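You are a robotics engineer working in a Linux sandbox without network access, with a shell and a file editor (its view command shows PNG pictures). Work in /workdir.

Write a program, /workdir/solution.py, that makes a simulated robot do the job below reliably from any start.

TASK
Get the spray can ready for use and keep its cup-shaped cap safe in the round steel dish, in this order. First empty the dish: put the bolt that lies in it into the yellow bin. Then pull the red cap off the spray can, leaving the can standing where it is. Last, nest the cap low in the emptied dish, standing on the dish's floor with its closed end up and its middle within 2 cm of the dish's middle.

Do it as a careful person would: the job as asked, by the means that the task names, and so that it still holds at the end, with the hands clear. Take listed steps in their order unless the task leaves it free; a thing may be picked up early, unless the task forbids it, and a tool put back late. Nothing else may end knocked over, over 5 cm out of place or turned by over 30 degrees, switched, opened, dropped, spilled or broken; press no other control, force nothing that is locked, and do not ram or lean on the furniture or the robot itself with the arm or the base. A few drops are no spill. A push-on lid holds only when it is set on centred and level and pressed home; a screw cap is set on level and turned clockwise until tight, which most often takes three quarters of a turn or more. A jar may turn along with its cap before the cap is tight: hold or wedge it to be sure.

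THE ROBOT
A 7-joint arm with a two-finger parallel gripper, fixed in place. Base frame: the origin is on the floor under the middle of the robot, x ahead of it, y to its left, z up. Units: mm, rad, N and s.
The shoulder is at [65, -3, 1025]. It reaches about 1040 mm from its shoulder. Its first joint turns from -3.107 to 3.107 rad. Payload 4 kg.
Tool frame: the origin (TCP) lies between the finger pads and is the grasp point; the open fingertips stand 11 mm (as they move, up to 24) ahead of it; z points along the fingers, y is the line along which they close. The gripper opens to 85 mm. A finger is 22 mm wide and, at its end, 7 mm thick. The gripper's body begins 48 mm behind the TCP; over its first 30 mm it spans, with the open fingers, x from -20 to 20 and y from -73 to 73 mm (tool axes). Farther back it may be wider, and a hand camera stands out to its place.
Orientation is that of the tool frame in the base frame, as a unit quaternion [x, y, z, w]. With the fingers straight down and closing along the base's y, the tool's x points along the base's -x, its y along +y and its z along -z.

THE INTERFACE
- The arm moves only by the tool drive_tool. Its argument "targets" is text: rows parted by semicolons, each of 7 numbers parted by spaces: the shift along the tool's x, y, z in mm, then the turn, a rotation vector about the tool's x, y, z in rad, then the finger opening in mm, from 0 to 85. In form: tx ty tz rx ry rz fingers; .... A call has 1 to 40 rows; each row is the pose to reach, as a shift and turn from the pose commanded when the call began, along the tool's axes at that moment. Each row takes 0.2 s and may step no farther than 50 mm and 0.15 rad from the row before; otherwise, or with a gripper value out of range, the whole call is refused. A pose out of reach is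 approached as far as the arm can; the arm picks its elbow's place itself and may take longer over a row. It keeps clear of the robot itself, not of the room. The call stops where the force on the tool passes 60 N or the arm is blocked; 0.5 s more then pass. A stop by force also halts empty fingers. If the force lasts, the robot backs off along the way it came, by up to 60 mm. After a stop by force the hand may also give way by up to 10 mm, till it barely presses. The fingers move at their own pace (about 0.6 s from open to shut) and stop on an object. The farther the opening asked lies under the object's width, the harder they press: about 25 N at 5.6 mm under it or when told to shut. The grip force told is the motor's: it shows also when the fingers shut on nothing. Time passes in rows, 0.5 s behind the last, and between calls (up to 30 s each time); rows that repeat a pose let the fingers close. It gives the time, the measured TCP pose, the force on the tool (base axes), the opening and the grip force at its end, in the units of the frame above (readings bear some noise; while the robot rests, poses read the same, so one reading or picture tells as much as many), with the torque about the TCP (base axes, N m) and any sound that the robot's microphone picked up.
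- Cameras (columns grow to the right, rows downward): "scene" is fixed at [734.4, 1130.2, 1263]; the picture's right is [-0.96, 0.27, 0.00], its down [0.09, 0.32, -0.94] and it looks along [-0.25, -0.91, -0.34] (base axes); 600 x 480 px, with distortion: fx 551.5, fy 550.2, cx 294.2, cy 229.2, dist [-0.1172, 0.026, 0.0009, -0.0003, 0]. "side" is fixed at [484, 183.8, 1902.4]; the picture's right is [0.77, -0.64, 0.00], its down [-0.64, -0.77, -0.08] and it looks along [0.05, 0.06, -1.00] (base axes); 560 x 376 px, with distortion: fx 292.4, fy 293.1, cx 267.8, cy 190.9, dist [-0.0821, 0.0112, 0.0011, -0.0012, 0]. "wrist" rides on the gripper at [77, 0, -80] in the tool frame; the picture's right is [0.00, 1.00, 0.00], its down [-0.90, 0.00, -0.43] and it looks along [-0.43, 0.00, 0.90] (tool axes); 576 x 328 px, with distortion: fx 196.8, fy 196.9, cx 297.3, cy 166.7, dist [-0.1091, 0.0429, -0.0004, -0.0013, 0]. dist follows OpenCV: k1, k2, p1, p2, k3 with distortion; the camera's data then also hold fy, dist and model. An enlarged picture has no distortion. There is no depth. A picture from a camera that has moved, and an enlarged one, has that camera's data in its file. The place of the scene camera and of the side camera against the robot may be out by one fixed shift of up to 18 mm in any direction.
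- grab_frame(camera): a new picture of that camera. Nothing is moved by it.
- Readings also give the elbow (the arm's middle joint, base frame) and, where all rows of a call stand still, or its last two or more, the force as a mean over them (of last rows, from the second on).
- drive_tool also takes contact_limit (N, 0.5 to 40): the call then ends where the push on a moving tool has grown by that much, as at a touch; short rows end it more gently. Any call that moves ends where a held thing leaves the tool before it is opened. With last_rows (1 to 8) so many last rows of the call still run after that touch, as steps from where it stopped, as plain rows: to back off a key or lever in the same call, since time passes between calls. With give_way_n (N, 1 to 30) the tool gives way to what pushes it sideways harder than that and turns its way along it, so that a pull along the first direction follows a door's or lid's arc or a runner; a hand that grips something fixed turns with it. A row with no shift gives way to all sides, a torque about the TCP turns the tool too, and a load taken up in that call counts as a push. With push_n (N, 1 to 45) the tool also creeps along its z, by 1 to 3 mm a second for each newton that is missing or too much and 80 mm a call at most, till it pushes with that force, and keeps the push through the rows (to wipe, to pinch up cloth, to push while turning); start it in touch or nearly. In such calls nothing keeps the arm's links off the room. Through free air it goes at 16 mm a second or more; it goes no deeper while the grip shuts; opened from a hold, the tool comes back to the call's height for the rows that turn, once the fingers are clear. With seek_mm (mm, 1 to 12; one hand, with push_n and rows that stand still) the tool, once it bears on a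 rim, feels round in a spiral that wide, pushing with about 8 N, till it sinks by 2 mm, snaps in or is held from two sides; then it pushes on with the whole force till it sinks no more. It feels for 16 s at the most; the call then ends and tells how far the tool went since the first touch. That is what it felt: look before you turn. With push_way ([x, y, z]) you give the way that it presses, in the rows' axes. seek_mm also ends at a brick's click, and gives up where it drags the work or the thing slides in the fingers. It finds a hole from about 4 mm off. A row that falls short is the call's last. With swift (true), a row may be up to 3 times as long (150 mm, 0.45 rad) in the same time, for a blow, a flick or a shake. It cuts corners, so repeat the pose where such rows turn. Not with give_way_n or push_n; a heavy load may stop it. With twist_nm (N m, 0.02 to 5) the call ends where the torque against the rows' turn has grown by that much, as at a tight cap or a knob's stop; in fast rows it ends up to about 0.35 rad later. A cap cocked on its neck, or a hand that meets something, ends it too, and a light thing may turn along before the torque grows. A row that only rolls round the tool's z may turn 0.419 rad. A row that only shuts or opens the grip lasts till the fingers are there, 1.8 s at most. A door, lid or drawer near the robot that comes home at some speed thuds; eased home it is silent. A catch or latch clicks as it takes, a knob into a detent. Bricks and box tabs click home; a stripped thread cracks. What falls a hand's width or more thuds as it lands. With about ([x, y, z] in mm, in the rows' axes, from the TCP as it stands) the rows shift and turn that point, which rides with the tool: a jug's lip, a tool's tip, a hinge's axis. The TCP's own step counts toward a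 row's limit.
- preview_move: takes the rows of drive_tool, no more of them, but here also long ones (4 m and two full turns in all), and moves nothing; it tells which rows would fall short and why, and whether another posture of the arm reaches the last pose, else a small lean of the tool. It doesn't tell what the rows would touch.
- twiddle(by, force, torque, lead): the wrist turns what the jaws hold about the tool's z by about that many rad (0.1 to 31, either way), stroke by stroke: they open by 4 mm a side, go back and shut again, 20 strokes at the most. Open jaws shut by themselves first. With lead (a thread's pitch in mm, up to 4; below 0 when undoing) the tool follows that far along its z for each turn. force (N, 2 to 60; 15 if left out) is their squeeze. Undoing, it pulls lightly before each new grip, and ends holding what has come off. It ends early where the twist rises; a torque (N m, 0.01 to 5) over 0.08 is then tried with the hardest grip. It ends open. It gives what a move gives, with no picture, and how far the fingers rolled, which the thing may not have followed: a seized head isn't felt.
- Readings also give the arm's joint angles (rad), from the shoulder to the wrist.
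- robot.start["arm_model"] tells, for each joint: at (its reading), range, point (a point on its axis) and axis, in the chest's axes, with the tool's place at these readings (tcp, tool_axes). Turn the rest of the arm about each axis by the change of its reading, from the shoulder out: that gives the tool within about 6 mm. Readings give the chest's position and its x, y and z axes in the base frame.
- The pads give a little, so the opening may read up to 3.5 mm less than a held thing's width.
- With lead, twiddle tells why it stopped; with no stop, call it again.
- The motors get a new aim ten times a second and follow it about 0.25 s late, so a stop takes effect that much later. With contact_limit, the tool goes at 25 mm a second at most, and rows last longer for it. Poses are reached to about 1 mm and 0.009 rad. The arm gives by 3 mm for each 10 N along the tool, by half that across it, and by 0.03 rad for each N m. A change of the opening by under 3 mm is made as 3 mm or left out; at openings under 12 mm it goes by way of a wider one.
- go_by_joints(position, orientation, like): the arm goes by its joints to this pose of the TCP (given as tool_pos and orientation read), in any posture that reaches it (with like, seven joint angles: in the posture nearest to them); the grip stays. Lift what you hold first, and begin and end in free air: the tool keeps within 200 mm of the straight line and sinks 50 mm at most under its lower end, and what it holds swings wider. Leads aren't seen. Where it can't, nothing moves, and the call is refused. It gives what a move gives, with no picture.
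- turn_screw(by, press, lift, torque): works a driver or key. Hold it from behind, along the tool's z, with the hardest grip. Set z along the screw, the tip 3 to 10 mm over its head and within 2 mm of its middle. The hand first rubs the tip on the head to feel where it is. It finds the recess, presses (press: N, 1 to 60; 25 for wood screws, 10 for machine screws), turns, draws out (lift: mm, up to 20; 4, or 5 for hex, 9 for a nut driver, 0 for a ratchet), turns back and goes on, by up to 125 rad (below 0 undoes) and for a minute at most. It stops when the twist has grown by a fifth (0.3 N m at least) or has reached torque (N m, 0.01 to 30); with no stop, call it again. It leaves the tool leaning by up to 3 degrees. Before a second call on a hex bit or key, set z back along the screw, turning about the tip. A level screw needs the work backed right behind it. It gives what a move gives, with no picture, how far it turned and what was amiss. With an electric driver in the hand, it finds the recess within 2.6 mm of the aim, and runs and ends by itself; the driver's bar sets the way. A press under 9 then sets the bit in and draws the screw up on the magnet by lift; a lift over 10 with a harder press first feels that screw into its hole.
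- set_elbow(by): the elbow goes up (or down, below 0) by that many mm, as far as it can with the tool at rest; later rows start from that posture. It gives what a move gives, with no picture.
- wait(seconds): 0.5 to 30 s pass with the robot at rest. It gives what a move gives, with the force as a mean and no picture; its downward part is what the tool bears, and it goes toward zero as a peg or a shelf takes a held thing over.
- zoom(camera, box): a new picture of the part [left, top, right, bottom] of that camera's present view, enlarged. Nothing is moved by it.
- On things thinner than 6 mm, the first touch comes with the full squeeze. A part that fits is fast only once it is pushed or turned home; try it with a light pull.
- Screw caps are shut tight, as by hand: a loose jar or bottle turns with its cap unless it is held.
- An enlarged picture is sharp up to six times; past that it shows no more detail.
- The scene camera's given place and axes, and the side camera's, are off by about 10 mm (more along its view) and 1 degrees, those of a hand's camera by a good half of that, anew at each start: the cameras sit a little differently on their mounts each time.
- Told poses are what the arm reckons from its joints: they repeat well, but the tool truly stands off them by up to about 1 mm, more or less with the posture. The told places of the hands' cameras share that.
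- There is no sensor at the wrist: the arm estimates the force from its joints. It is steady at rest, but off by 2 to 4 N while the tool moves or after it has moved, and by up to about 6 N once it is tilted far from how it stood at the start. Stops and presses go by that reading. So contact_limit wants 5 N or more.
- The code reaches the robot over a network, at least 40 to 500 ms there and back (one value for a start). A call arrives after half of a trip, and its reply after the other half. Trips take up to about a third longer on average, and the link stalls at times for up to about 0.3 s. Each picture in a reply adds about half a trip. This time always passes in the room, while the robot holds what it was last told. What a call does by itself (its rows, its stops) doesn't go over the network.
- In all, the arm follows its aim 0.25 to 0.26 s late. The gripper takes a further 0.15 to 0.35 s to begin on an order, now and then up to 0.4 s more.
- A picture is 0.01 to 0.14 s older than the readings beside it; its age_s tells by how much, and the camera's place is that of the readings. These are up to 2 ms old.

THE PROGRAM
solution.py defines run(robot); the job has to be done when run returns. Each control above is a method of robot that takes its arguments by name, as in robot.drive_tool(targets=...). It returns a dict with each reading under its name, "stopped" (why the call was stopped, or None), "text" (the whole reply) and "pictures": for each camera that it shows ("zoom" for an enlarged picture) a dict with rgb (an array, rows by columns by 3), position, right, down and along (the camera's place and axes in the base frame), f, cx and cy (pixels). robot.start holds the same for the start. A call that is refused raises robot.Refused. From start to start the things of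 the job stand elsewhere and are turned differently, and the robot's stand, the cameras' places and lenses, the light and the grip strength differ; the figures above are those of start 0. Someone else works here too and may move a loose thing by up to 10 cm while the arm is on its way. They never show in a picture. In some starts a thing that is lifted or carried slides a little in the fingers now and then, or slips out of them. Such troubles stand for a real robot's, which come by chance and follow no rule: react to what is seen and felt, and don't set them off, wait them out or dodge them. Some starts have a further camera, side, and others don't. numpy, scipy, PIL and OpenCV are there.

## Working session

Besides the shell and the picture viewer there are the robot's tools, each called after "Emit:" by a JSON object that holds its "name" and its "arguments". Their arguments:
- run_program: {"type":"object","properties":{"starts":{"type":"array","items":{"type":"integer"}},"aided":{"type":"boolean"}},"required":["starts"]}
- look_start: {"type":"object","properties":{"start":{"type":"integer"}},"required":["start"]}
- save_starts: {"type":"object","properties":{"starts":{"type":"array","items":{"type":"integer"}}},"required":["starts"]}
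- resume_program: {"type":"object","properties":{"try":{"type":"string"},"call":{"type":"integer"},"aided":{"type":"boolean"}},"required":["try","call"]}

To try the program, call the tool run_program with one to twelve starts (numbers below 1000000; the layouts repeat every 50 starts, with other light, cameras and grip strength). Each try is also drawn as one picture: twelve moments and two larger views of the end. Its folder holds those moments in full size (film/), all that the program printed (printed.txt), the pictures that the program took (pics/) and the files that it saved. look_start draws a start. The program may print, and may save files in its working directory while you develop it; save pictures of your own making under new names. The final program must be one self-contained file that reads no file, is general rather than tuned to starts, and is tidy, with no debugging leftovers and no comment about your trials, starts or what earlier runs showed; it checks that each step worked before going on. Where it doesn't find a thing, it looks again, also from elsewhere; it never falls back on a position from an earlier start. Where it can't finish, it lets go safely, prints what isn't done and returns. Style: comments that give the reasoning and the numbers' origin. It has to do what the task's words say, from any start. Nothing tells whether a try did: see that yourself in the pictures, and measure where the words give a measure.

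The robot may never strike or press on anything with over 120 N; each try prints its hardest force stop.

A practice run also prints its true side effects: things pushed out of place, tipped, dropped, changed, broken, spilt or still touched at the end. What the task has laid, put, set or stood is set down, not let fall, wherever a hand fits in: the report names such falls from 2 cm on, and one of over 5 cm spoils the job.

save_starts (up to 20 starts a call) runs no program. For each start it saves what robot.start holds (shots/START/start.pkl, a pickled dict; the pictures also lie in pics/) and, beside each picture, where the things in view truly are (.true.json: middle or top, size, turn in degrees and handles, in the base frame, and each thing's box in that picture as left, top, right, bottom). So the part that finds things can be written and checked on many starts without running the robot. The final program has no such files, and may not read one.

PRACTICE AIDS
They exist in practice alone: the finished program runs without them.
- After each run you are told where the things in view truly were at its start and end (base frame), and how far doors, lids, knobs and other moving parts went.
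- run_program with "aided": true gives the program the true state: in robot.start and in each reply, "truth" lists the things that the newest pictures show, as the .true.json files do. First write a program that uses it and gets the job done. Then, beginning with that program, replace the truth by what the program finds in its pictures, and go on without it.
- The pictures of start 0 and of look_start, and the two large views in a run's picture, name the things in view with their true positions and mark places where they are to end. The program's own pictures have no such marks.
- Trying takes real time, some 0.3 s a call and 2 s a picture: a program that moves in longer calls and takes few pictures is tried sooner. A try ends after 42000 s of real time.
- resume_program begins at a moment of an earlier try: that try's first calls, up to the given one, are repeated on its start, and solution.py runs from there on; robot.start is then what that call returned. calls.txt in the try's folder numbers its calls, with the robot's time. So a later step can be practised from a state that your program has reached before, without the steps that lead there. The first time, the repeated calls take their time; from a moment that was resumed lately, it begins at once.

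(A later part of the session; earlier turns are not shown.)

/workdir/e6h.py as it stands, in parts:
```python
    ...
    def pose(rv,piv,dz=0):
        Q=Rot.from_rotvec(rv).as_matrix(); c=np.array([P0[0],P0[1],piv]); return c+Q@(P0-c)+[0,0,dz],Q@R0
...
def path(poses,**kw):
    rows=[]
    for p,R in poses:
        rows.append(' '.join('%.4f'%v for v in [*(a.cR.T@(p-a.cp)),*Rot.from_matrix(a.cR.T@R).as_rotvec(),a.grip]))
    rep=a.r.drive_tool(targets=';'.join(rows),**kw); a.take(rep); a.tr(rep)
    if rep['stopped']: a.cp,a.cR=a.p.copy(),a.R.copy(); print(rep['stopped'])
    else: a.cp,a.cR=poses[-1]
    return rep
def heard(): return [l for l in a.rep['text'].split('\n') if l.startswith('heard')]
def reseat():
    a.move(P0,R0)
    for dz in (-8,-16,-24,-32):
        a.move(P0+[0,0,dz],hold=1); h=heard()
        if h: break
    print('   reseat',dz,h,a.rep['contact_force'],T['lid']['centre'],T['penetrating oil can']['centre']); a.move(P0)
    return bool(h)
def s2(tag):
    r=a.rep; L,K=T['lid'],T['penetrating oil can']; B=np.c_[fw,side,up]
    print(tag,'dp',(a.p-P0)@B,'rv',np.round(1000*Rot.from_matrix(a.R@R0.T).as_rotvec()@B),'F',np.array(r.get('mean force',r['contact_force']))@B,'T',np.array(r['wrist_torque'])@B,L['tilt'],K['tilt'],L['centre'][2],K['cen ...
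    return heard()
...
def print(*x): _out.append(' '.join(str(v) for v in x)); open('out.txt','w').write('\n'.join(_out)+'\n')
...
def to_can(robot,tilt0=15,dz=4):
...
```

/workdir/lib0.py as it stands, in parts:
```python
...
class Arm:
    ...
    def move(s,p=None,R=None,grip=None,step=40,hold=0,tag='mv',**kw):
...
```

Emit:
{"name": "run_program", "arguments": {"starts": [1,3,4], "aided": true}}

```text
start 1: the program ran to its end; ended at 47 s after 33 calls; force stops 0; side effects: lubricant can tipped; lubricant can was pushed out of place; lubricant can/cap is still touched; picture: runs/020_start1/film.png
truly, at the start (base frame, mm): bolt middle [535.0, 150.0, 803.0], turned -90.0 degrees; parts bin middle [462.0, -274.0, 842.0], turned 1.0 degrees; penetrating oil can middle [466.0, 323.0, 861.0], turned 41.0 degrees; lid middle [466.0, 323.0, 933.0], turned 41.0 degrees; parts dish top [535.0, 150.0, 794.0], turned -90.0 degrees
truly, at the end (base frame, mm): bolt middle [555.0, 176.0, 803.0], turned -140.0 degrees; parts bin middle [462.0, -274.0, 842.0], turned 1.0 degrees; penetrating oil can middle [537.0, 296.0, 825.0], turned 29.0 degrees; lid middle [462.0, 321.0, 836.0], turned 66.0 degrees; parts dish top [534.0, 153.0, 794.0], turned -93.0 degrees; steel parts dish middle [534.0, 153.0, 801.0], turned -93.0 degrees

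start 3: the program ran to its end; ended at 45 s after 32 calls; force stops 0; side effects: lubricant can tipped; lubricant can was pushed out of place; lubricant can/cap is still touched; picture: runs/020_start3/film.png
truly, at the start (base frame, mm): bolt middle [535.0, 150.0, 803.0], turned -90.0 degrees; parts bin middle [500.0, -91.0, 842.0], turned 98.0 degrees; penetrating oil can middle [511.0, 511.0, 861.0], turned 131.0 degrees; lid middle [511.0, 511.0, 933.0], turned 131.0 degrees; parts dish top [535.0, 150.0, 794.0], turned -90.0 degrees; steel parts dish middle [535.0, 150.0, 801.0], turned -90.0 degrees
truly, at the end (base frame, mm): bolt middle [535.0, 150.0, 803.0], turned -90.0 degrees; parts bin middle [500.0, -91.0, 842.0], turned 98.0 degrees; penetrating oil can middle [564.0, 462.0, 813.0], turned 51.0 degrees; lid middle [503.0, 516.0, 839.0], turned 117.0 degrees; parts dish top [535.0, 150.0, 794.0], turned -90.0 degrees; steel parts dish middle [535.0, 150.0, 801.0], turned -90.0 degrees

start 4: the program ran to its end; ended at 46 s after 30 calls; force stops 0; side effects: lubricant can tipped; lubricant can was pushed out of place; lubricant can/cap is still touched; picture: runs/020_start4/film.png
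truly, at the start (base frame, mm): bolt middle [585.0, 200.0, 803.0], turned -90.0 degrees; parts bin middle [567.0, -165.0, 842.0], turned 30.0 degrees; penetrating oil can middle [613.0, 336.0, 861.0], turned 2.0 degrees; lid middle [613.0, 336.0, 933.0], turned 2.0 degrees; parts dish top [585.0, 200.0, 794.0], turned -90.0 degrees
truly, at the end (base frame, mm): bolt middle [584.0, 200.0, 803.0], turned -90.0 degrees; parts bin middle [567.0, -165.0, 842.0], turned 30.0 degrees; penetrating oil can middle [672.0, 262.0, 813.0], turned 36.0 degrees; lid middle [613.0, 332.0, 838.0], turned 22.0 degrees; parts dish top [584.0, 200.0, 794.0], turned -90.0 degrees; steel parts dish middle [584.0, 200.0, 801.0], turned -90.0 degrees
```

```bash
cd /workdir && for d in runs/020_*; do echo == $d; cut -c1-190 $d/out.txt; done
```

```text
== runs/020_start1
tilt 14.999999999999998 66.0 27.0 [0.648, 0.431, -0.031, 1.716, 0.019, 0.737, -0.014]
base dp [-0.44 -0.73  0.2 ] rv [ 0. -2.  2.] F [ 0.44 -0.22 -0.21] T [-0.08  0.07 -0.06] 0 0 933.0 861.0 66.0 27.0  
hang dp [-0.92  0.03 39.3 ] rv [-1. -5.  2.] F [ 1.23  0.22 -3.  ] T [-0.07 -0.03  0.02] 0 0 972.0 900.0 66.0 27.1  
rolled dp [ 0.23  0.19 39.9 ] rv [-1044.     3.    -2.] F [ 1.93  0.49 -2.94] T [ 0.35  0.04 -0.4 ] 60 60 975.0 939.0 66.0 26.3  
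low dp [  0.08   0.06 -36.3 ] rv [-1048.    -0.    -1.] F [ 1.68  0.48 -1.17] T [-0.13  0.09 -0.39] 61 83 899.0 859.0 66.0 26.7 ['heard: pop'] 
z 897 dp [  0.12  -0.16 -39.3 ] rv [-1048.    -0.    -1.] F [1.34 0.24 0.15] T [-0.05  0.16 -0.31] 61 90 896.0 813.0 66.0 27.3  
z 894 dp [ -0.05  -0.42 -42.9 ] rv [-1049.    -1.    -2.] F [2.16 0.66 1.12] T [ 0.1   0.05 -0.31] 61 90 892.0 813.0 66.0 26.8  
z 891 dp [  0.06  -0.08 -46.  ] rv [-1048.    -0.    -1.] F [1.28 1.25 0.96] T [ 0.11  0.09 -0.28] 61 90 889.0 813.0 66.0 26.3  
z 888 dp [ -0.02  -0.14 -49.  ] rv [-1049.    -1.    -2.] F [2.47 1.2  0.44] T [ 0.09  0.07 -0.43] 61 90 886.0 813.0 66.0 26.7  
z 885 dp [  0.11  -0.3  -51.8 ] rv [-1049.    -1.    -2.] F [2.33 0.42 1.2 ] T [ 0.21  0.13 -0.4 ] 61 90 883.0 813.0 66.0 26.9  
z 882 dp [  0.11  -0.3  -55.1 ] rv [-1049.    -1.    -2.] F [ 2.69 -0.06  1.04] T [ 0.13  0.06 -0.41] 61 90 880.0 813.0 66.0 27.4  
z 879 dp [  0.3   -0.53 -57.8 ] rv [-1048.    -0.    -1.] F [2.8  0.51 0.62] T [ 0.22 -0.   -0.33] 61 90 878.0 813.0 66.0 27.3  
z 876 dp [ -0.14   0.02 -60.7 ] rv [-1048.    -0.    -1.] F [3.88 1.03 0.2 ] T [ 0.16  0.   -0.54] 61 90 875.0 813.0 66.0 27.0  
z 873 dp [ -0.03  -0.28 -64.2 ] rv [-1048.    -0.    -1.] F [2.86 1.28 0.3 ] T [ 0.2   0.15 -0.35] 61 90 871.0 813.0 66.0 26.8  
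z 870 dp [ -0.02  -0.14 -67.6 ] rv [-1048.    -0.    -1.] F [2.08 0.6  0.17] T [ 0.15  0.15 -0.35] 61 90 868.0 813.0 66.0 26.7  
z 867 dp [ -0.33  -0.39 -68.5 ] rv [-1051.     3.    -1.] F [ 1.91 -0.55  3.92] T [ 0.08  0.22 -0.28] 61 90 867.0 813.0 66.0 26.6  
z 864 dp [ -0.02  -1.42 -68.8 ] rv [-1052.     7.    -3.] F [ 1.72 -0.62  7.59] T [ 0.04  0.34 -0.27] 61 90 867.0 813.0 66.0 27.1  
z 861 dp [  0.34  -1.39 -70.3 ] rv [-1051.     8.    -5.] F [ 0.51 -0.76 11.66] T [ 0.06  0.33 -0.24] 61 90 865.0 813.0 66.0 26.6  
z 858 dp [  0.21  -1.87 -71.9 ] rv [-1051.    10.    -5.] F [ 0.33 -1.12 12.79] T [ 0.02  0.38 -0.3 ] 61 90 864.0 813.0 66.0 26.7  
z 855 dp [ -0.58  -0.72 -81.5 ] rv [-1049.    -1.    -2.] F [ 1.54 -1.63  5.32] T [ 0.06  0.16 -0.45] 60 90 854.0 813.0 66.0 26.9  
z 852 dp [ -0.38  -1.45 -82.8 ] rv [-1049.     3.    -2.] F [ 1.05 -1.64  4.38] T [ 0.08  0.27 -0.31] 60 90 853.0 813.0 66.0 26.5  
z 849 dp [ -0.52  -1.44 -83.1 ] rv [-1051.    10.    -3.] F [-0.23 -2.56 10.01] T [-0.    0.36 -0.33] 61 90 852.0 813.0 66.0 26.6  
z 846 dp [ -0.25  -1.61 -83.8 ] rv [-1053.     9.    -5.] F [-1.23 -2.63 13.15] T [-0.08  0.41 -0.33] 61 90 852.0 813.0 66.0 26.6  
z 843 dp [ -0.15  -2.55 -86.4 ] rv [-1049.    14.    -6.] F [-1.59 -2.62 15.66] T [ 0.08  0.47 -0.17] 61 93 849.0 815.0 66.0 26.8  
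z 840 dp [ -0.07  -3.76 -89.9 ] rv [-1048.    15.    -5.] F [-1.84 -2.89 14.76] T [ 0.11  0.56 -0.07] 61 97 846.0 818.0 66.0 26.9  
z 837 dp [  0.63  -4.48 -93.2 ] rv [-1046.    15.    -3.] F [-0.41 -3.37 12.39] T [ 0.15  0.54 -0.03] 62 101 842.0 821.0 66.0 26.3  
z 834 dp [  0.86  -4.3  -97.8 ] rv [-1046.    15.    -1.] F [ 1.34 -4.2  10.81] T [ 0.2   0.41 -0.11] 64 105 838.0 824.0 66.0 26.7  
z 831 dp [   0.68   -4.06 -100.  ] rv [-1046.    15.    -3.] F [ 1.36 -4.46 10.92] T [ 0.13  0.42 -0.1 ] 64 106 836.0 825.0 66.0 27.1  
== runs/020_start3
tilt 14.999999999999998 65.2 42.4 [0.85, 0.789, 0.014, 1.054, -0.014, 1.037, 0.014]
base dp [-0.38  0.47 -0.1 ] rv [ 1. -2.  5.] F [ 0.6  -0.41  0.95] T [-0.11 -0.1   0.09] 0 0 933.0 861.0 65.2 42.4  
hang dp [-0.9  -0.41 37.  ] rv [-1. -7.  5.] F [-0.17 -1.85 -5.9 ] T [-0.05  0.08  0.22] 0 0 970.0 898.0 65.2 43.2  
rolled dp [-0.27 -0.16 39.6 ] rv [-1047.     0.     5.] F [ 0.66  0.25 -2.67] T [ 0.39 -0.08  0.26] 60 60 974.0 939.0 65.2 42.7  
low dp [  0.14   0.01 -37.6 ] rv [-1049.    -0.     1.] F [ 0.7   0.38 -2.9 ] T [0.47 0.01 0.26] 60 60 898.0 862.0 65.2 42.4  
z 897 dp [  0.13   0.15 -40.5 ] rv [-1049.    -0.     1.] F [ 1.28 -0.01 -1.97] T [ 0.47 -0.08  0.23] 60 60 895.0 859.0 65.2 42.8  
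z 894 dp [  0.27   0.16 -42.7 ] rv [-1049.    -0.     1.] F [ 0.41  0.54 -1.85] T [ 0.51 -0.07  0.34] 60 60 892.0 856.0 65.2 42.3  
z 891 dp [  0.03  -0.42 -46.2 ] rv [-1045.     1.     1.] F [ 0.24  0.43 -1.88] T [ 0.6  -0.01  0.34] 60 60 889.0 853.0 65.2 42.6  
z 888 dp [  0.11  -0.63 -49.7 ] rv [-1049.    -0.     1.] F [ 1.    0.77 -1.07] T [ 0.66 -0.11  0.3 ] 60 60 885.0 849.0 65.2 43.1  
z 885 dp [  0.21  -1.12 -51.2 ] rv [-1054.     2.     1.] F [ 0.34 -0.25  1.22] T [ 0.31 -0.04  0.46] 61 61 884.0 848.0 65.2 42.3  
z 882 dp [ -0.4   -1.51 -52.6 ] rv [-1063.     4.     3.] F [ 0.46 -1.71  4.27] T [0.05 0.01 0.43] 61 61 883.0 848.0 65.2 42.6  
z 879 dp [ -0.28  -2.28 -53.2 ] rv [-1071.     4.     2.] F [ 0.37 -2.71  7.21] T [-0.11 -0.06  0.32] 62 62 882.0 847.0 65.2 42.5  
z 876 dp [ -0.17  -2.92 -54.1 ] rv [-1078.     4.     0.] F [ 0.44 -3.03  8.61] T [-0.33 -0.08  0.19] 62 62 881.0 847.0 65.2 42.2  
z 873 dp [  0.2   -3.25 -55.  ] rv [-1086.     4.    -3.] F [-0.57 -4.61 11.03] T [-0.68 -0.12  0.13] 62 62 880.0 847.0 65.2 42.3  
z 870 dp [  0.2   -4.31 -56.3 ] rv [-1095.     5.    -4.] F [-0.69 -5.04 13.4 ] T [-0.94 -0.21  0.11] 63 63 879.0 846.0 65.2 42.3  
z 867 dp [  0.23  -4.87 -57.1 ] rv [-1103.     5.    -3.] F [-1.55 -6.45 15.66] T [-1.2  -0.17  0.16] 63 63 878.0 846.0 65.2 42.6  
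z 864 dp [  0.14  -5.73 -58.5 ] rv [-1108.     7.    -5.] F [-1.61 -5.72 17.57] T [-1.35 -0.18  0.17] 64 64 877.0 845.0 65.2 42.7  
z 861 dp [  0.72  -2.51 -62.  ] rv [-1115.    10.    -6.] F [-0.36 -3.9  17.49] T [-1.49 -0.23  0.1 ] 65 65 874.0 844.0 65.5 42.5  
z 858 dp [  0.65  -3.64 -64.  ] rv [-1120.    10.    -8.] F [-1.18 -5.69 19.22] T [-1.69 -0.24  0.02] 66 66 872.0 843.0 66.1 43.0  
z 855 dp [  0.57  -4.64 -66.6 ] rv [-1122.     9.    -8.] F [-0.42 -5.89 19.91] T [-1.74 -0.28 -0.05] 67 67 869.0 842.0 66.4 43.1  
z 852 dp [  0.54  -5.28 -68.4 ] rv [-1124.     9.    -7.] F [-0.91 -6.4  20.37] T [-1.86 -0.24  0.01] 68 68 868.0 841.0 66.9 42.4  
z 849 dp [  0.66  -6.05 -70.9 ] rv [-1124.     9.    -7.] F [-1.52 -7.68 20.94] T [-1.92 -0.21  0.02] 69 69 866.0 840.0 67.5 42.4  
z 846 dp [  0.94  -7.1  -75.7 ] rv [-1116.    12.    -4.] F [-1.   -7.29 19.1 ] T [-1.7  -0.11  0.35] 71 71 861.0 838.0 68.9 42.8  
z 843 dp [  1.1   -7.37 -76.5 ] rv [-1124.     9.    -6.] F [-0.54 -8.03 21.16] T [-1.92 -0.27  0.14] 71 71 860.0 837.0 68.9 42.8  
z 840 dp [  1.01  -8.23 -78.  ] rv [-1134.    13.    -6.] F [-1.49 -9.15 23.64] T [-2.11 -0.24  0.24] 72 72 859.0 836.0 68.9 42.7  
z 837 dp [  1.59  -8.47 -79.9 ] rv [-1140.    13.    -5.] F [ 0.49 -9.51 24.37] T [-2.37 -0.34  0.03] 72 72 857.0 835.0 69.2 42.6  
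z 834 dp [  -1.03   -0.56 -102.7 ] rv [-1049.    -3.    -2.] F [ 1.33 -0.81  1.54] T [ 0.18 -0.1   0.06] 60 90 839.0 813.0 64.7 42.7 ['heard: pop'] 
== runs/020_start4
tilt 14.999999999999998 65.5 19.9 [0.534, 0.703, -0.023, 1.223, 0.019, 0.953, -0.012]
base dp [-0.24 -0.38  0.2 ] rv [-2. -0. -1.] F [ 0.87  2.87 -1.63] T [ 0.33 -0.01  0.24] 0 0 933.0 861.0 65.5 19.9  
hang dp [-0.39 -0.12 39.4 ] rv [-0.  0. -1.] F [ 1.67  2.65 -1.7 ] T [ 0.28 -0.19  0.13] 0 0 972.0 900.0 65.5 20.0  
rolled dp [-0.02 -0.36 39.8 ] rv [-1043.     2.     1.] F [1.88 1.75 0.28] T [ 0.4  -0.08 -0.34] 59 59 975.0 938.0 65.5 19.5  
low dp [  0.17  -0.48 -37.1 ] rv [-1046.     1.     2.] F [0.74 2.   0.16] T [ 0.37  0.07 -0.11] 60 60 898.0 862.0 65.5 19.7  
z 897 dp [  0.07  -0.31 -40.  ] rv [-1046.     3.     2.] F [1.97 0.9  1.37] T [ 0.46 -0.05 -0.15] 60 60 895.0 859.0 65.2 20.1  
z 894 dp [ -0.43   0.32 -43.  ] rv [-1049.     3.     2.] F [1.76 0.98 0.04] T [ 0.25  0.05 -0.01] 60 60 892.0 856.0 65.2 19.9  
z 891 dp [  0.1   -0.17 -46.1 ] rv [-1048.     3.     1.] F [2.17 1.79 1.57] T [0.48 0.08 0.02] 61 60 889.0 853.0 65.2 19.1  
z 888 dp [  0.17   0.1  -49.2 ] rv [-1051.     3.     2.] F [2.34 1.58 1.81] T [ 0.28 -0.    0.  ] 61 61 886.0 851.0 65.2 19.0  
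z 885 dp [ -0.34  -0.21 -51.7 ] rv [-1051.     5.     2.] F [3.98 2.46 1.46] T [ 0.25 -0.05 -0.12] 61 61 883.0 848.0 65.2 20.0  
z 882 dp [ -0.34  -1.37 -53.2 ] rv [-1061.     5.     2.] F [1.93 2.24 5.55] T [0.15 0.08 0.  ] 62 62 882.0 847.0 65.2 20.0  
z 879 dp [  0.01  -1.75 -54.7 ] rv [-1070.     4.     0.] F [2.64 0.85 9.42] T [-0.06 -0.11 -0.17] 62 62 880.0 847.0 65.2 19.8  
z 876 dp [ -0.35  -2.32 -56.4 ] rv [-1077.     6.    -2.] F [ 3.66 -1.16 10.76] T [-0.37 -0.13 -0.33] 63 63 879.0 846.0 65.5 20.2  
z 873 dp [ -1.21  -1.09 -58.9 ] rv [-1079.    -1.    -7.] F [ 0.34 -1.3  10.92] T [-0.45 -0.04 -0.25] 64 64 876.0 845.0 65.9 19.7  
z 870 dp [ -0.73  -2.08 -60.4 ] rv [-1084.     0.    -9.] F [-0.81 -0.67 13.28] T [-0.54  0.07 -0.24] 65 65 875.0 844.0 65.9 20.0  
z 867 dp [ -1.   -2.6 -63.5] rv [-1085.     3.    -6.] F [ 0.31 -2.38 13.2 ] T [-0.56 -0.07 -0.38] 66 66 872.0 843.0 66.9 19.4  
z 864 dp [ -0.77  -2.58 -66.7 ] rv [-1084.     2.    -9.] F [-1.5  -3.7  11.98] T [-0.85 -0.   -0.25] 67 67 869.0 842.0 67.6 19.6  
z 861 dp [ -1.01  -2.96 -70.  ] rv [-1085.     3.    -6.] F [-0.03 -2.82 12.83] T [-0.51 -0.17 -0.44] 68 68 867.0 840.0 68.0 19.6  
z 858 dp [ -0.8  -3.3 -71.1] rv [-1090.     4.    -8.] F [ 0.54 -3.81 14.65] T [-0.81 -0.12 -0.49] 69 69 866.0 840.0 68.4 20.0  
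z 855 dp [ -0.65  -2.97 -75.9 ] rv [-1089.    -0.    -9.] F [ 0.25 -2.16 13.73] T [-0.52 -0.06 -0.39] 71 71 861.0 838.0 69.5 19.9  
z 852 dp [ -0.65  -3.55 -77.2 ] rv [-1096.     1.   -10.] F [ 0.93 -2.82 15.1 ] T [-0.85  0.06 -0.41] 71 71 860.0 837.0 69.5 19.5  
z 849 dp [ -0.58  -3.86 -79.5 ] rv [-1099.     2.   -10.] F [ 0.46 -2.7  14.69] T [-1.08  0.06 -0.34] 72 72 858.0 836.0 69.9 19.4  
z 846 dp [ -0.77  -2.58 -83.5 ] rv [-1099.     2.   -10.] F [ 1.27 -2.26 13.31] T [-1.06  0.07 -0.38] 74 74 854.0 834.0 70.9 19.9  
z 843 dp [ -0.49  -4.39 -86.  ] rv [-1098.     2.   -13.] F [ 2.03 -2.72 13.02] T [-1.06  0.03 -0.71] 75 75 851.0 832.0 71.6 19.4  
z 840 dp [ -0.13  -1.13 -96.5 ] rv [-1048.    -6.    -1.] F [0.27 1.18 2.21] T [ 0.03  0.31 -0.03] 65 90 838.0 813.0 66.9 19.2 ['heard: pop'] 
```

```bash
cd /workdir && cat > e7.py <<'EOF'
def regrip(h=4):
    global P0,R0
    a.move(P0*[0,0,1]+a.cp*[1,1,0],R0); hh=heard(); a.move(grip=85,hold=3)
    C=np.array(T['lid']['centre']); a.move(C+[0,0,h],R0,hold=1); a.move(grip=0,hold=3); P0=a.cp.copy()
    if hh or heard(): print('RESULT pop in regrip'); fix(); regrip(h)
def fix():
    global P0
    P0=np.r_[T['penetrating oil can']['centre'][:2],P0[2]]; reseat()
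def run(robot):
    global P0
    to_can(robot); C0=np.array(T['lid']['centre'])
    def trial(name,steps):
        for k,s in enumerate(steps):
            path(s); h=s2(f'  k {k} yaw {T["lid"]["yaw"]} {T["penetrating oil can"]["yaw"]}')
            if h or a.rep['stopped']: break
        print('RESULT',name,bool(h),k)
        if h: fix()
    for dz in (-3,-8,-16,-26):
        regrip(); s2('start')
        q=lambda t:pose(up*t,910,dz)
        trial(f'twist {dz}',[[q(0),q(0)]]+[[q(t0+d*i) for i in (1,2,3,4)] for t0,d in ((0,.03),(.12,.03),(.24,-.06),(0,-.03),(-.12,-.03),(-.24,.06))])
    for dz in (-2,-6):
        regrip(); s2('start')
        def q(t,th=0.07):
            p,R=pose(fw*th,910,dz); Q=Rot.from_rotvec(R@R0.T@up*t).as_matrix(); return p,Q@R
        trial(f'tilttwist {dz}',[[q(0),q(0)]]+[[q(t0+d*i) for i in (1,2,3,4)] for t0,d in ((0,.03),(.12,.03),(.24,-.06),(0,-.03),(-.12,-.03),(-.24,.06))])
EOF
cat lib0.py e6h.py e7.py > solution.py
```

```text
(no output)
```

Emit:
{"name": "run_program", "arguments": {"starts": [1,3,4], "aided": true}}

```text
start 1: the program ran to its end; ended at 107 s after 73 calls; force stops 0; side effects: lubricant can/cap is still touched; picture: runs/021_start1/film.png
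truly, at the start (base frame, mm): bolt middle [535.0, 150.0, 803.0], turned -90.0 degrees; parts bin middle [462.0, -274.0, 842.0], turned 1.0 degrees; penetrating oil can middle [466.0, 323.0, 861.0], turned 41.0 degrees; lid middle [466.0, 323.0, 933.0], turned 41.0 degrees; parts dish top [535.0, 150.0, 794.0], turned -90.0 degrees
truly, at the end (base frame, mm): bolt middle [535.0, 150.0, 803.0], turned -90.0 degrees; parts bin middle [462.0, -274.0, 842.0], turned 1.0 degrees; penetrating oil can middle [463.0, 318.0, 862.0], turned 48.0 degrees; lid middle [465.0, 315.0, 934.0], turned 48.0 degrees; parts dish top [535.0, 150.0, 794.0], turned -90.0 degrees; steel parts dish middle [535.0, 150.0, 801.0], turned -90.0 degrees

start 3: the program ran to its end; ended at 103 s after 73 calls; force stops 0; side effects: lubricant can/cap is still touched; picture: runs/021_start3/film.png
truly, at the start (base frame, mm): bolt middle [535.0, 150.0, 803.0], turned -90.0 degrees; parts bin middle [500.0, -91.0, 842.0], turned 98.0 degrees; penetrating oil can middle [511.0, 511.0, 861.0], turned 131.0 degrees; lid middle [511.0, 511.0, 933.0], turned 131.0 degrees; parts dish top [535.0, 150.0, 794.0], turned -90.0 degrees; steel parts dish middle [535.0, 150.0, 801.0], turned -90.0 degrees
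truly, at the end (base frame, mm): bolt middle [535.0, 150.0, 803.0], turned -90.0 degrees; parts bin middle [500.0, -91.0, 842.0], turned 98.0 degrees; penetrating oil can middle [509.0, 510.0, 862.0], turned 134.0 degrees; lid middle [512.0, 507.0, 934.0], turned 128.0 degrees; parts dish top [535.0, 150.0, 794.0], turned -90.0 degrees; steel parts dish middle [535.0, 150.0, 801.0], turned -90.0 degrees; spoke nipple middle [580.0, 859.0, 786.0], turned -17.0 degrees; spoke nipple middle [578.0, 868.0, 786.0], turned 175.0 degrees; nipple tray middle [555.0, 870.0, 788.0], turned -90.0 degrees; spoke nipple middle [575.0, 878.0, 786.0], turned 1.0 degrees; spoke nipple middle [544.0, 910.0, 786.0], turned 170.0 degrees; spoke nipple middle [560.0, 914.0, 786.0], turned 28.0 degrees; spoke nipple middle [587.0, 912.0, 786.0], turned 136.0 degrees; spoke nipple middle [548.0, 918.0, 786.0], turned 18.0 degrees; spoke nipple middle [575.0, 918.0, 786.0], turned 113.0 degrees

start 4: the program ran to its end; ended at 107 s after 73 calls; force stops 0; side effects: lubricant can/cap is still touched; picture: runs/021_start4/film.png
truly, at the start (base frame, mm): bolt middle [585.0, 200.0, 803.0], turned -90.0 degrees; parts bin middle [567.0, -165.0, 842.0], turned 30.0 degrees; penetrating oil can middle [613.0, 336.0, 861.0], turned 2.0 degrees; lid middle [613.0, 336.0, 933.0], turned 2.0 degrees; parts dish top [585.0, 200.0, 794.0], turned -90.0 degrees
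truly, at the end (base frame, mm): bolt middle [585.0, 200.0, 803.0], turned -90.0 degrees; parts bin middle [567.0, -165.0, 842.0], turned 30.0 degrees; penetrating oil can middle [614.0, 331.0, 862.0], turned -3.0 degrees; lid middle [615.0, 328.0, 934.0], turned -4.0 degrees; parts dish top [585.0, 200.0, 794.0], turned -90.0 degrees; steel parts dish middle [585.0, 200.0, 801.0], turned -90.0 degrees
```

```bash
cd /workdir && grep RESULT runs/021_*/out.txt | cut -c6-; cut -c1-190 runs/021_start3/out.txt | sed -n 20,40p
```

```text
021_start1/out.txt:RESULT twist -3 False 6
021_start1/out.txt:RESULT twist -8 False 6
021_start1/out.txt:RESULT twist -16 False 6
021_start1/out.txt:RESULT twist -26 False 6
021_start1/out.txt:RESULT tilttwist -2 False 6
021_start1/out.txt:RESULT tilttwist -6 False 6
021_start3/out.txt:RESULT twist -3 False 6
021_start3/out.txt:RESULT twist -8 False 6
021_start3/out.txt:RESULT twist -16 False 6
021_start3/out.txt:RESULT twist -26 False 6
021_start3/out.txt:RESULT tilttwist -2 False 6
021_start3/out.txt:RESULT tilttwist -6 False 6
021_start4/out.txt:RESULT twist -3 False 6
021_start4/out.txt:RESULT twist -8 False 6
021_start4/out.txt:RESULT twist -16 False 6
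021_start4/out.txt:RESULT twist -26 False 6
021_start4/out.txt:RESULT tilttwist -2 False 6
021_start4/out.txt:RESULT tilttwist -6 False 6
RESULT twist -8 False 6
start dp [-0.07  0.07  0.5 ] rv [ 3. -1.  1.] F [ 0.27 -1.34  0.93] T [-0.17 -0.17  0.05] 0 0 933.0 861.0 65.2 42.4  
  k 0 yaw 130.0 130.0 dp [-0.07  0.07  0.5 ] rv [3. 8. 3.] F [-5.71 -1.63 19.9 ] T [-0.27 -0.38  0.04] 0 0 933.0 861.0 65.2 42.5  
  k 1 yaw 137.0 136.0 dp [2.26 2.41 0.5 ] rv [  1.  16. 114.] F [-2.01  0.44 19.  ] T [-0.3  -0.34 -0.04] 0 0 933.0 861.0 65.2 42.8  
  k 2 yaw 143.0 142.0 dp [4.23 0.41 0.3 ] rv [ -1.  20. 234.] F [ 1.74 -0.6  18.6 ] T [-0.09 -0.13 -0.07] 0 0 933.0 861.0 65.2 42.8  
  k 3 yaw 131.0 131.0 dp [ 2.53 -0.76  0.5 ] rv [-2. 18.  8.] F [-1.67 -1.59 17.4 ] T [-0.21 -0.08  0.24] 0 0 933.0 861.0 65.2 42.6  
  k 4 yaw 124.0 126.0 dp [ 2.95 -0.74  0.5 ] rv [  -2.   20. -114.] F [-0.76 -1.46 19.9 ] T [-0.14 -0.05  0.15] 0 0 933.0 861.0 65.2 42.8  
  k 5 yaw 117.0 121.0 dp [ 3.7  -0.19  0.3 ] rv [  -4.   22. -236.] F [-0.75 -0.54 18.6 ] T [-0.32  0.07  0.13] 0 0 933.0 861.0 65.2 41.9  
  k 6 yaw 129.0 133.0 dp [ 2.99 -0.24  0.4 ] rv [ 0. 17. -5.] F [ 1.57 -1.25 17.8 ] T [-0.23 -0.2  -0.19] 0 0 933.0 861.0 65.2 42.0  
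RESULT twist -16 False 6
start dp [-0.2  -0.22 -0.1 ] rv [ 2.  3. -1.] F [0.69 0.01 0.13] T [ 0.05 -0.18  0.04] 0 0 933.0 861.0 65.2 43.1  
  k 0 yaw 130.0 133.0 dp [ 1.56 -0.04  0.3 ] rv [ 1. 25.  0.] F [-7.34 -0.46 30.2 ] T [-0.15 -0.41 -0.03] 1 1 933.0 861.0 65.2 42.6  
  k 1 yaw 136.0 139.0 dp [2.81 2.58 0.4 ] rv [ -3.  28. 116.] F [-4.6   2.19 27.6 ] T [-0.18 -0.29 -0.19] 1 1 933.0 861.0 65.2 42.6  
  k 2 yaw 143.0 146.0 dp [4.53 4.53 0.1 ] rv [ -3.  36. 231.] F [-2.68  2.1  27.5 ] T [-0.12 -0.09 -0.21] 0 0 933.0 861.0 65.2 42.6  
  k 3 yaw 130.0 134.0 dp [ 3.14 -1.43 -0.2 ] rv [-1. 35.  9.] F [-2.94 -1.67 28.2 ] T [-0.02 -0.19  0.21] 0 0 933.0 861.0 65.2 43.1  
  k 4 yaw 123.0 130.0 dp [ 4.94 -1.96 -0.4 ] rv [  -2.   33. -111.] F [-2.23 -1.77 27.7 ] T [-0.09 -0.09  0.15] 0 0 933.0 861.0 65.2 42.5  
  k 5 yaw 116.0 126.0 dp [ 6.12 -1.53 -0.2 ] rv [  -3.   31. -227.] F [ 1.2  -2.26 26.  ] T [-0.39 -0.23  0.12] 0 0 933.0 861.0 65.2 43.1  
  k 6 yaw 129.0 136.0 dp [ 5.03 -1.1  -0.7 ] rv [ 0. 36. -2.] F [ 0.57 -2.37 26.2 ] T [-0.13 -0.37 -0.12] 0 0 933.0 861.0 65.2 43.4  
RESULT twist -26 False 6
start dp [0.18 0.51 0.1 ] rv [ 3. -1.  3.] F [ 0.62 -0.96  0.46] T [-0.09 -0.16  0.04] 0 0 933.0 861.0 65.2 43.0  
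  k 0 yaw 129.0 136.0 dp [0.37 3.14 1.1 ] rv [53.  2.  1.] F [0.43 1.09 4.2 ] T [-0.51 -0.14  0.01] 3 3 934.0 862.0 65.2 42.9  
```

```bash
cd /workdir && cut -c1-170 runs/021_start4/out.txt | sed -n 21,39p; cat > e7.py <<'EOF'
def regrip(h=4,out=0):
    global P0,R0
    a.move(P0*[0,0,1]+a.cp*[1,1,0],R0); hh=heard(); a.move(grip=85,hold=3)
    C=np.array(T['lid']['centre']); C[2]=933; o=R0[:,0]*[1,1,0]; o/=np.linalg.norm(o); a.move(C+[0,0,h]-o*out,R0,hold=1); a.move(grip=0,hold=3); P0=a.cp.copy()
    if hh or heard(): print('RESULT pop in regrip'); fix(); regrip(h,out)
def fix():
    global P0
    a.move(P0+[0,0,2],R0); a.move(grip=85,hold=3); C=np.array(T['lid']['centre']); a.move(C+[0,0,6],R0); a.move(grip=0,hold=3)
    P0=np.r_[T['penetrating oil can']['centre'][:2],939]; reseat()
def run(robot):
    global P0
    to_can(robot); C0=np.array(T['lid']['centre'])
    def trial(name,steps):
        for k,s in enumerate(steps):
            path(s); h=s2(f'  k {k}')
            if h or a.rep['stopped']: break
        print('RESULT',name,bool(h),k)
        if h: fix()
    for h in (-11,):
      for dz in (0,-3,-6,-10):
        regrip(h); s2('start'); sg=1 if (P0-C0)@side>0 else -1
        q=lambda t:pose(fw*sg*t,930,dz)
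        trial(f'seam {h} {dz}',[[q(0),q(0)]]+[[q(t+.01),q(t+.02),q(t+.03)] for t in np.arange(0,.17,.03)])
EOF
cat lib0.py e6h.py e7.py > solution.py
```

```text
start dp [-0.09 -0.05  0.5 ] rv [-2. -2. -1.] F [ 2.59  1.06 -1.52] T [ 0.   -0.26  0.11] 0 0 933.0 861.0 64.8 19.8  
  k 0 yaw -3.0 -2.0 dp [ 1.51 -0.95 -3.5 ] rv [ 0. 13. -0.] F [-1.24  0.88 14.8 ] T [ 0.2  -0.3   0.13] 0 0 933.0 861.0 64.8 20.2  
  k 1 yaw 4.0 4.0 dp [ 2.47  0.56 -3.7 ] rv [ -2.  13. 109.] F [-1.8   0.66 13.8 ] T [-0.04  0.02  0.01] 0 0 933.0 861.0 64.8 19.7  
  k 2 yaw 11.0 10.0 dp [ 3.45  0.1  -4.2 ] rv [ -2.  17. 233.] F [ 0.58  1.17 13.4 ] T [ 0.28 -0.16 -0.07] 0 0 933.0 861.0 64.8 19.7  
  k 3 yaw -2.0 -1.0 dp [ 2.38  0.51 -4.9 ] rv [-1. 15.  4.] F [ 1.61  2.74 10.7 ] T [ 0.42 -0.07  0.21] 0 0 933.0 861.0 64.8 19.2  
  k 4 yaw -9.0 -8.0 dp [ 2.37  0.15 -5.1 ] rv [  -2.   15. -117.] F [ 1.16  0.59 12.  ] T [ 0.18 -0.05  0.22] 0 0 933.0 861.0 64.8 19.4  
  k 5 yaw -16.0 -14.0 dp [ 2.47 -0.02 -5.4 ] rv [  -0.   15. -236.] F [ 1.02  1.21 12.1 ] T [ 0.1  -0.11  0.33] 0 0 933.0 861.0 64.8 20.1  
  k 6 yaw -3.0 -2.0 dp [ 2.38 -0.07 -5.9 ] rv [ 0. 15. -7.] F [ 2.23  0.77 11.  ] T [ 0.15 -0.51  0.02] 0 0 933.0 861.0 64.8 20.3  
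RESULT twist -16 False 6
start dp [-0.17 -0.1   0.2 ] rv [-2. -4.  1.] F [ 1.6   2.03 -0.73] T [ 0.51 -0.36  0.22] 0 0 933.0 861.0 64.8 19.7  
  k 0 yaw -2.0 -2.0 dp [ 2.2  -0.54 -9.8 ] rv [ 7. 15.  3.] F [-1.91  0.83 20.9 ] T [ 0.5  -0.41  0.41] 0 0 933.0 861.0 64.8 20.5  
  k 1 yaw 4.0 5.0 dp [ 3.36  0.05 -9.7 ] rv [  5.  17. 115.] F [-0.19 -2.57 17.3 ] T [-0.11 -0.29 -0.03] 0 0 933.0 861.0 65.2 19.9  
  k 2 yaw 10.0 11.0 dp [ 3.5  -0.56 -9.7 ] rv [  5.  23. 233.] F [ 1.36  2.58 18.  ] T [ 0.85 -0.28  0.25] 0 0 933.0 861.0 65.2 20.1  
  k 3 yaw -2.0 -1.0 dp [ 3.06  1.51 -9.9 ] rv [-1. 20.  9.] F [ 0.43  0.26 17.2 ] T [-0.16 -0.32  0.01] 0 0 933.0 861.0 65.2 20.0  
  k 4 yaw -10.0 -9.0 dp [ 4.07  1.77 -9.7 ] rv [   1.   22. -118.] F [ 0.31  2.76 20.9 ] T [ 0.02 -0.11  0.18] 0 0 933.0 861.0 65.2 19.9  
  k 5 yaw -16.0 -15.0 dp [ 3.38  2.52 -9.8 ] rv [   1.   19. -235.] F [ 1.35  1.05 16.  ] T [-0.08 -0.16  0.27] 0 0 933.0 861.0 65.2 19.2  
  k 6 yaw -4.0 -3.0 dp [ 4.54  0.42 -9.8 ] rv [ 0. 24. -6.] F [ 2.7   1.52 16.9 ] T [ 0.69 -0.27 -0.06] 0 0 933.0 861.0 65.2 19.5  
RESULT twist -26 False 6
start dp [-0.19  0.12 -0.1 ] rv [-3.  2. -1.] F [ 2.41  1.06 -0.44] T [-0.05 -0.37  0.12] 0 0 933.0 861.0 64.8 19.1  
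```

Emit:
{"name": "run_program", "arguments": {"starts": [1,3,4,5], "aided": true}}

```text
start 1: the program ran to its end; ended at 81 s after 60 calls; force stops 0; side effects: lubricant can/cap is still touched; picture: runs/022_start1/film.png
truly, at the start (base frame, mm): bolt middle [535.0, 150.0, 803.0], turned -90.0 degrees; parts bin middle [462.0, -274.0, 842.0], turned 1.0 degrees; penetrating oil can middle [466.0, 323.0, 861.0], turned 41.0 degrees; lid middle [466.0, 323.0, 933.0], turned 41.0 degrees; parts dish top [535.0, 150.0, 794.0], turned -90.0 degrees
truly, at the end (base frame, mm): bolt middle [535.0, 150.0, 803.0], turned -90.0 degrees; parts bin middle [462.0, -274.0, 842.0], turned 1.0 degrees; penetrating oil can middle [467.0, 320.0, 861.0], turned 43.0 degrees; lid middle [467.0, 320.0, 933.0], turned 41.0 degrees; parts dish top [535.0, 150.0, 794.0], turned -90.0 degrees; steel parts dish middle [535.0, 150.0, 801.0], turned -90.0 degrees

start 3: the program ran to its end; ended at 69 s after 51 calls; force stops 0; side effects: lubricant can is still touched; lubricant can/cap is still touched; picture: runs/022_start3/film.png
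truly, at the start (base frame, mm): bolt middle [535.0, 150.0, 803.0], turned -90.0 degrees; parts bin middle [500.0, -91.0, 842.0], turned 98.0 degrees; penetrating oil can middle [511.0, 511.0, 861.0], turned 131.0 degrees; lid middle [511.0, 511.0, 933.0], turned 131.0 degrees; parts dish top [535.0, 150.0, 794.0], turned -90.0 degrees; steel parts dish middle [535.0, 150.0, 801.0], turned -90.0 degrees
truly, at the end (base frame, mm): bolt middle [535.0, 150.0, 803.0], turned -90.0 degrees; parts bin middle [500.0, -91.0, 842.0], turned 98.0 degrees; penetrating oil can middle [512.0, 512.0, 865.0], turned 130.0 degrees; lid middle [505.0, 518.0, 936.0], turned 130.0 degrees; parts dish top [535.0, 150.0, 794.0], turned -90.0 degrees; spoke nipple middle [559.0, 821.0, 786.0], turned 176.0 degrees; spoke nipple middle [523.0, 843.0, 786.0], turned -26.0 degrees; spoke nipple middle [582.0, 836.0, 786.0], turned -138.0 degrees; spoke nipple middle [552.0, 843.0, 786.0], turned -125.0 degrees; spoke nipple middle [565.0, 839.0, 786.0], turned 153.0 degrees; spoke nipple middle [529.0, 852.0, 786.0], turned -157.0 degrees; spoke nipple middle [571.0, 847.0, 786.0], turned -34.0 degrees; spoke nipple middle [546.0, 850.0, 786.0], turned 62.0 degrees; spoke nipple middle [518.0, 861.0, 786.0], turned 94.0 degrees; spoke nipple middle [563.0, 859.0, 786.0], turned 174.0 degrees; spoke nipple middle [533.0, 864.0, 786.0], turned 122.0 degrees

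start 4: the program ran to its end; ended at 93 s after 69 calls; force stops 0; side effects: lubricant can was pushed out of place; lubricant can is still touched; lubricant can/cap is still touched; picture: runs/022_start4/film.png
truly, at the start (base frame, mm): bolt middle [585.0, 200.0, 803.0], turned -90.0 degrees; parts bin middle [567.0, -165.0, 842.0], turned 30.0 degrees; penetrating oil can middle [613.0, 336.0, 861.0], turned 2.0 degrees; lid middle [613.0, 336.0, 933.0], turned 2.0 degrees; parts dish top [585.0, 200.0, 794.0], turned -90.0 degrees
truly, at the end (base frame, mm): bolt middle [585.0, 200.0, 803.0], turned -90.0 degrees; parts bin middle [567.0, -165.0, 842.0], turned 30.0 degrees; penetrating oil can middle [618.0, 321.0, 875.0], turned 1.0 degrees; lid middle [619.0, 322.0, 947.0], turned -12.0 degrees; parts dish top [585.0, 200.0, 794.0], turned -90.0 degrees; steel parts dish middle [585.0, 200.0, 801.0], turned -90.0 degrees

start 5: the program ran to its end; ended at 112 s after 66 calls; force stops 0; side effects: lubricant can/cap is still touched; picture: runs/022_start5/film.png
truly, at the start (base frame, mm): bolt middle [485.0, 200.0, 803.0], turned -90.0 degrees; parts bin middle [450.0, -66.0, 842.0], turned -141.0 degrees; penetrating oil can middle [426.0, 566.0, 861.0], turned -36.0 degrees; lid middle [426.0, 566.0, 933.0], turned -36.0 degrees; parts dish top [485.0, 200.0, 794.0], turned -90.0 degrees
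truly, at the end (base frame, mm): bolt middle [485.0, 200.0, 803.0], turned -90.0 degrees; parts bin middle [450.0, -66.0, 842.0], turned -141.0 degrees; penetrating oil can middle [427.0, 560.0, 866.0], turned -44.0 degrees; lid middle [427.0, 561.0, 938.0], turned -44.0 degrees; parts dish top [485.0, 200.0, 794.0], turned -90.0 degrees; spoke nipple middle [509.0, 871.0, 786.0], turned 176.0 degrees; spoke nipple middle [473.0, 893.0, 786.0], turned -26.0 degrees; spoke nipple middle [502.0, 893.0, 786.0], turned -125.0 degrees; spoke nipple middle [532.0, 886.0, 786.0], turned -138.0 degrees; spoke nipple middle [515.0, 889.0, 786.0], turned 153.0 degrees; spoke nipple middle [479.0, 902.0, 786.0], turned -157.0 degrees; spoke nipple middle [521.0, 897.0, 786.0], turned -34.0 degrees; spoke nipple middle [496.0, 900.0, 786.0], turned 62.0 degrees; spoke nipple middle [468.0, 911.0, 786.0], turned 94.0 degrees; spoke nipple middle [513.0, 909.0, 786.0], turned 174.0 degrees; spoke nipple middle [483.0, 914.0, 786.0], turned 122.0 degrees
```

```bash
cd /workdir && grep RESULT runs/022_*/out.txt | cut -c6-; cut -c1-170 runs/022_start3/out.txt | sed -n 1,45p
```

```text
022_start1/out.txt:RESULT seam -11 0 False 6
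022_start1/out.txt:RESULT seam -11 -3 False 6
022_start1/out.txt:RESULT seam -11 -6 True 3
022_start1/out.txt:RESULT seam -11 -10 True 4
022_start3/out.txt:RESULT seam -11 0 False 6
022_start3/out.txt:RESULT seam -11 -3 False 6
022_start3/out.txt:RESULT seam -11 -6 False 6
022_start3/out.txt:RESULT seam -11 -10 False 6
022_start4/out.txt:RESULT seam -11 0 False 6
022_start4/out.txt:RESULT seam -11 -3 True 4
022_start4/out.txt:RESULT seam -11 -6 True 3
022_start4/out.txt:RESULT seam -11 -10 True 3
022_start5/out.txt:RESULT seam -11 0 True 4
022_start5/out.txt:RESULT seam -11 -3 False 6
022_start5/out.txt:RESULT seam -11 -6 False 6
022_start5/out.txt:RESULT seam -11 -10 True 5
tilt 14.999999999999998 65.2 42.4 [0.85, 0.789, 0.014, 1.054, -0.014, 1.037, 0.014]
base dp [-0.38  0.47 -0.1 ] rv [ 1. -2.  5.] F [ 0.6  -0.41  0.95] T [-0.11 -0.1   0.09] 0 0 933.0 861.0 65.2 42.4  
start dp [-0.02  0.28  0.3 ] rv [-0.  0.  5.] F [ 0.6  -0.9   0.14] T [-0.1  -0.2   0.08] 0 0 933.0 861.0 65.2 42.8  
  k 0 dp [-0.02  0.28  0.3 ] rv [-0.  0.  5.] F [ 0.95 -0.95  0.13] T [-0.12 -0.18  0.07] 0 0 933.0 861.0 65.2 42.7  
  k 1 dp [-0.16  0.27  1.  ] rv [20.  1.  4.] F [ 0.43 -0.11  2.8 ] T [-0.47 -0.11  0.1 ] 1 1 933.0 861.0 65.2 42.8  
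  k 2 dp [0.3 0.8 1.8] rv [44.  2. -2.] F [1.33 0.3  3.7 ] T [-0.68 -0.11  0.07] 3 3 934.0 862.0 65.2 43.5  
  k 3 dp [-0.04  0.71  2.2 ] rv [72.  4. -2.] F [0.97 1.41 3.7 ] T [-0.63 -0.19  0.07] 4 4 935.0 863.0 65.2 42.5  
  k 4 dp [0.25 1.65 3.  ] rv [101.   1.  -5.] F [0.52 1.95 4.3 ] T [-0.77 -0.27  0.05] 6 6 935.0 864.0 65.2 42.7  
  k 5 dp [0.6  0.53 3.6 ] rv [134.   1.  -4.] F [ 1.23 -0.42  4.4 ] T [-0.75 -0.12  0.01] 8 7 936.0 864.0 65.2 43.0  
  k 6 dp [0.44 0.95 3.9 ] rv [159.  -1.  -4.] F [0.94 1.97 6.3 ] T [-0.76 -0.18  0.15] 9 9 936.0 865.0 65.2 42.1  
RESULT seam -11 0 False 6
start dp [-0.22  0.2   0.3 ] rv [ 1.  0. -2.] F [ 0.58 -1.11  0.24] T [-0.1  -0.11  0.07] 0 0 933.0 861.0 65.2 42.5  
  k 0 dp [-0.22  0.06  0.3 ] rv [-0.  2. -2.] F [-0.96 -0.49  3.7 ] T [-0.04 -0.19  0.08] 0 0 933.0 861.0 65.2 42.5  
  k 1 dp [ 0.07 -1.13  0.6 ] rv [-11.   2.  -0.] F [-0.7  -2.45  5.6 ] T [ 0.31 -0.27  0.12] 1 0 933.0 861.0 65.2 42.6  
  k 2 dp [ 0.65 -2.44  1.3 ] rv [-33.   4.   6.] F [ 0.42 -3.3   5.  ] T [ 0.56 -0.27  0.07] 2 2 934.0 862.0 65.2 42.7  
  k 3 dp [ 0.91 -3.2   2.1 ] rv [-65.   2.   2.] F [ 1.12 -3.26  5.4 ] T [ 0.66 -0.29 -0.01] 4 4 935.0 863.0 65.2 42.8  
  k 4 dp [ 0.85 -2.21  2.9 ] rv [-96.   8.  -2.] F [ 0.11 -3.96  6.7 ] T [ 0.52 -0.29 -0.02] 5 5 935.0 863.0 65.2 42.1  
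  k 5 dp [ 1.42 -2.32  3.4 ] rv [-125.    4.    3.] F [-0.27 -3.63  7.  ] T [ 0.59 -0.15  0.  ] 7 7 936.0 864.0 65.2 42.6  
  k 6 dp [ 0.96 -1.78  3.8 ] rv [-158.    9.    1.] F [-0.08 -3.26  6.9 ] T [ 0.55 -0.21  0.04] 9 9 936.0 865.0 65.2 42.3  
RESULT seam -11 -3 False 6
start dp [-0.11  0.63  0.6 ] rv [-3.  3. -2.] F [ 1.1  -0.43  1.78] T [-0.04 -0.19 -0.05] 0 0 933.0 861.0 65.2 42.3  
  k 0 dp [-0.11  0.63  0.6 ] rv [-3.  3. -2.] F [0.52 0.74 9.2 ] T [-0.07 -0.44 -0.03] 0 0 933.0 861.0 65.2 43.1  
  k 1 dp [0.73 1.89 0.8 ] rv [ 9.  2. -5.] F [-0.63 -0.11  8.7 ] T [-0.83 -0.29 -0.03] 1 1 933.0 861.0 65.2 42.7  
  k 2 dp [0.38 4.06 1.1 ] rv [26.  3. -3.] F [-1.29  1.41  9.2 ] T [-1.12 -0.27 -0.14] 1 1 934.0 862.0 65.2 42.7  
  k 3 dp [1.11 3.82 2.1 ] rv [58.  6. -2.] F [-0.87  2.64  9.6 ] T [-1.01 -0.13 -0.07] 3 3 934.0 862.0 65.2 42.4  
  k 4 dp [1.16 4.18 2.7 ] rv [91.  8. -4.] F [-0.7   2.08 11.5 ] T [-1.04 -0.29 -0.01] 5 5 935.0 863.0 65.2 43.0  
  k 5 dp [1.77 3.37 3.3 ] rv [119.   5.  -6.] F [ 0.81  2.88 10.4 ] T [-0.9  -0.18  0.08] 7 7 936.0 864.0 65.2 42.8  
  k 6 dp [1.58 5.41 3.5 ] rv [143.   5.  -2.] F [-0.15  4.67 11.7 ] T [-1.03 -0.2  -0.03] 8 8 936.0 865.0 65.2 42.5  
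RESULT seam -11 -6 False 6
start dp [-0.32  0.55  0.3 ] rv [ 2.  3. -1.] F [ 0.16 -0.12  1.17] T [ 0.05 -0.06  0.1 ] 0 0 933.0 861.0 65.2 42.7  
  k 0 dp [-0.04  0.56  0.3 ] rv [ 3.  6. -1.] F [-2.02 -1.68 12.6 ] T [-0.29 -0.41  0.11] 0 0 933.0 861.0 65.2 42.8  
  k 1 dp [ 0.62 -0.81  0.8 ] rv [-8.  3.  4.] F [-2.91 -1.03 13.7 ] T [ 0.51 -0.27  0.15] 1 1 933.0 861.0 65.2 42.7  
  k 2 dp [ 0.21 -3.39  1.2 ] rv [-27.   6.   6.] F [-1.05 -2.4  14.1 ] T [ 1.02 -0.41  0.02] 2 2 934.0 862.0 65.2 42.8  
  k 3 dp [ 0.81 -6.18  1.7 ] rv [-48.   3.  10.] F [-2.05 -5.8  15.5 ] T [ 1.18 -0.43  0.03] 3 3 934.0 862.0 65.2 42.3  
  k 4 dp [ 0.61 -8.68  2.2 ] rv [-68.   6.  12.] F [-1.69 -7.05 15.  ] T [ 1.51 -0.42  0.06] 4 4 935.0 863.0 65.2 41.9  
  k 5 dp [ 1.68 -6.41  3.  ] rv [-107.    6.    6.] F [-1.69 -7.05 15.9 ] T [ 1.14 -0.38  0.  ] 6 6 935.0 864.0 65.2 42.3  
  k 6 dp [ 1.85 -5.77  3.6 ] rv [-141.   15.    3.] F [ 0.17 -7.22 16.4 ] T [ 1.03 -0.32 -0.08] 8 8 936.0 865.0 65.2 42.4  
RESULT seam -11 -10 False 6
```

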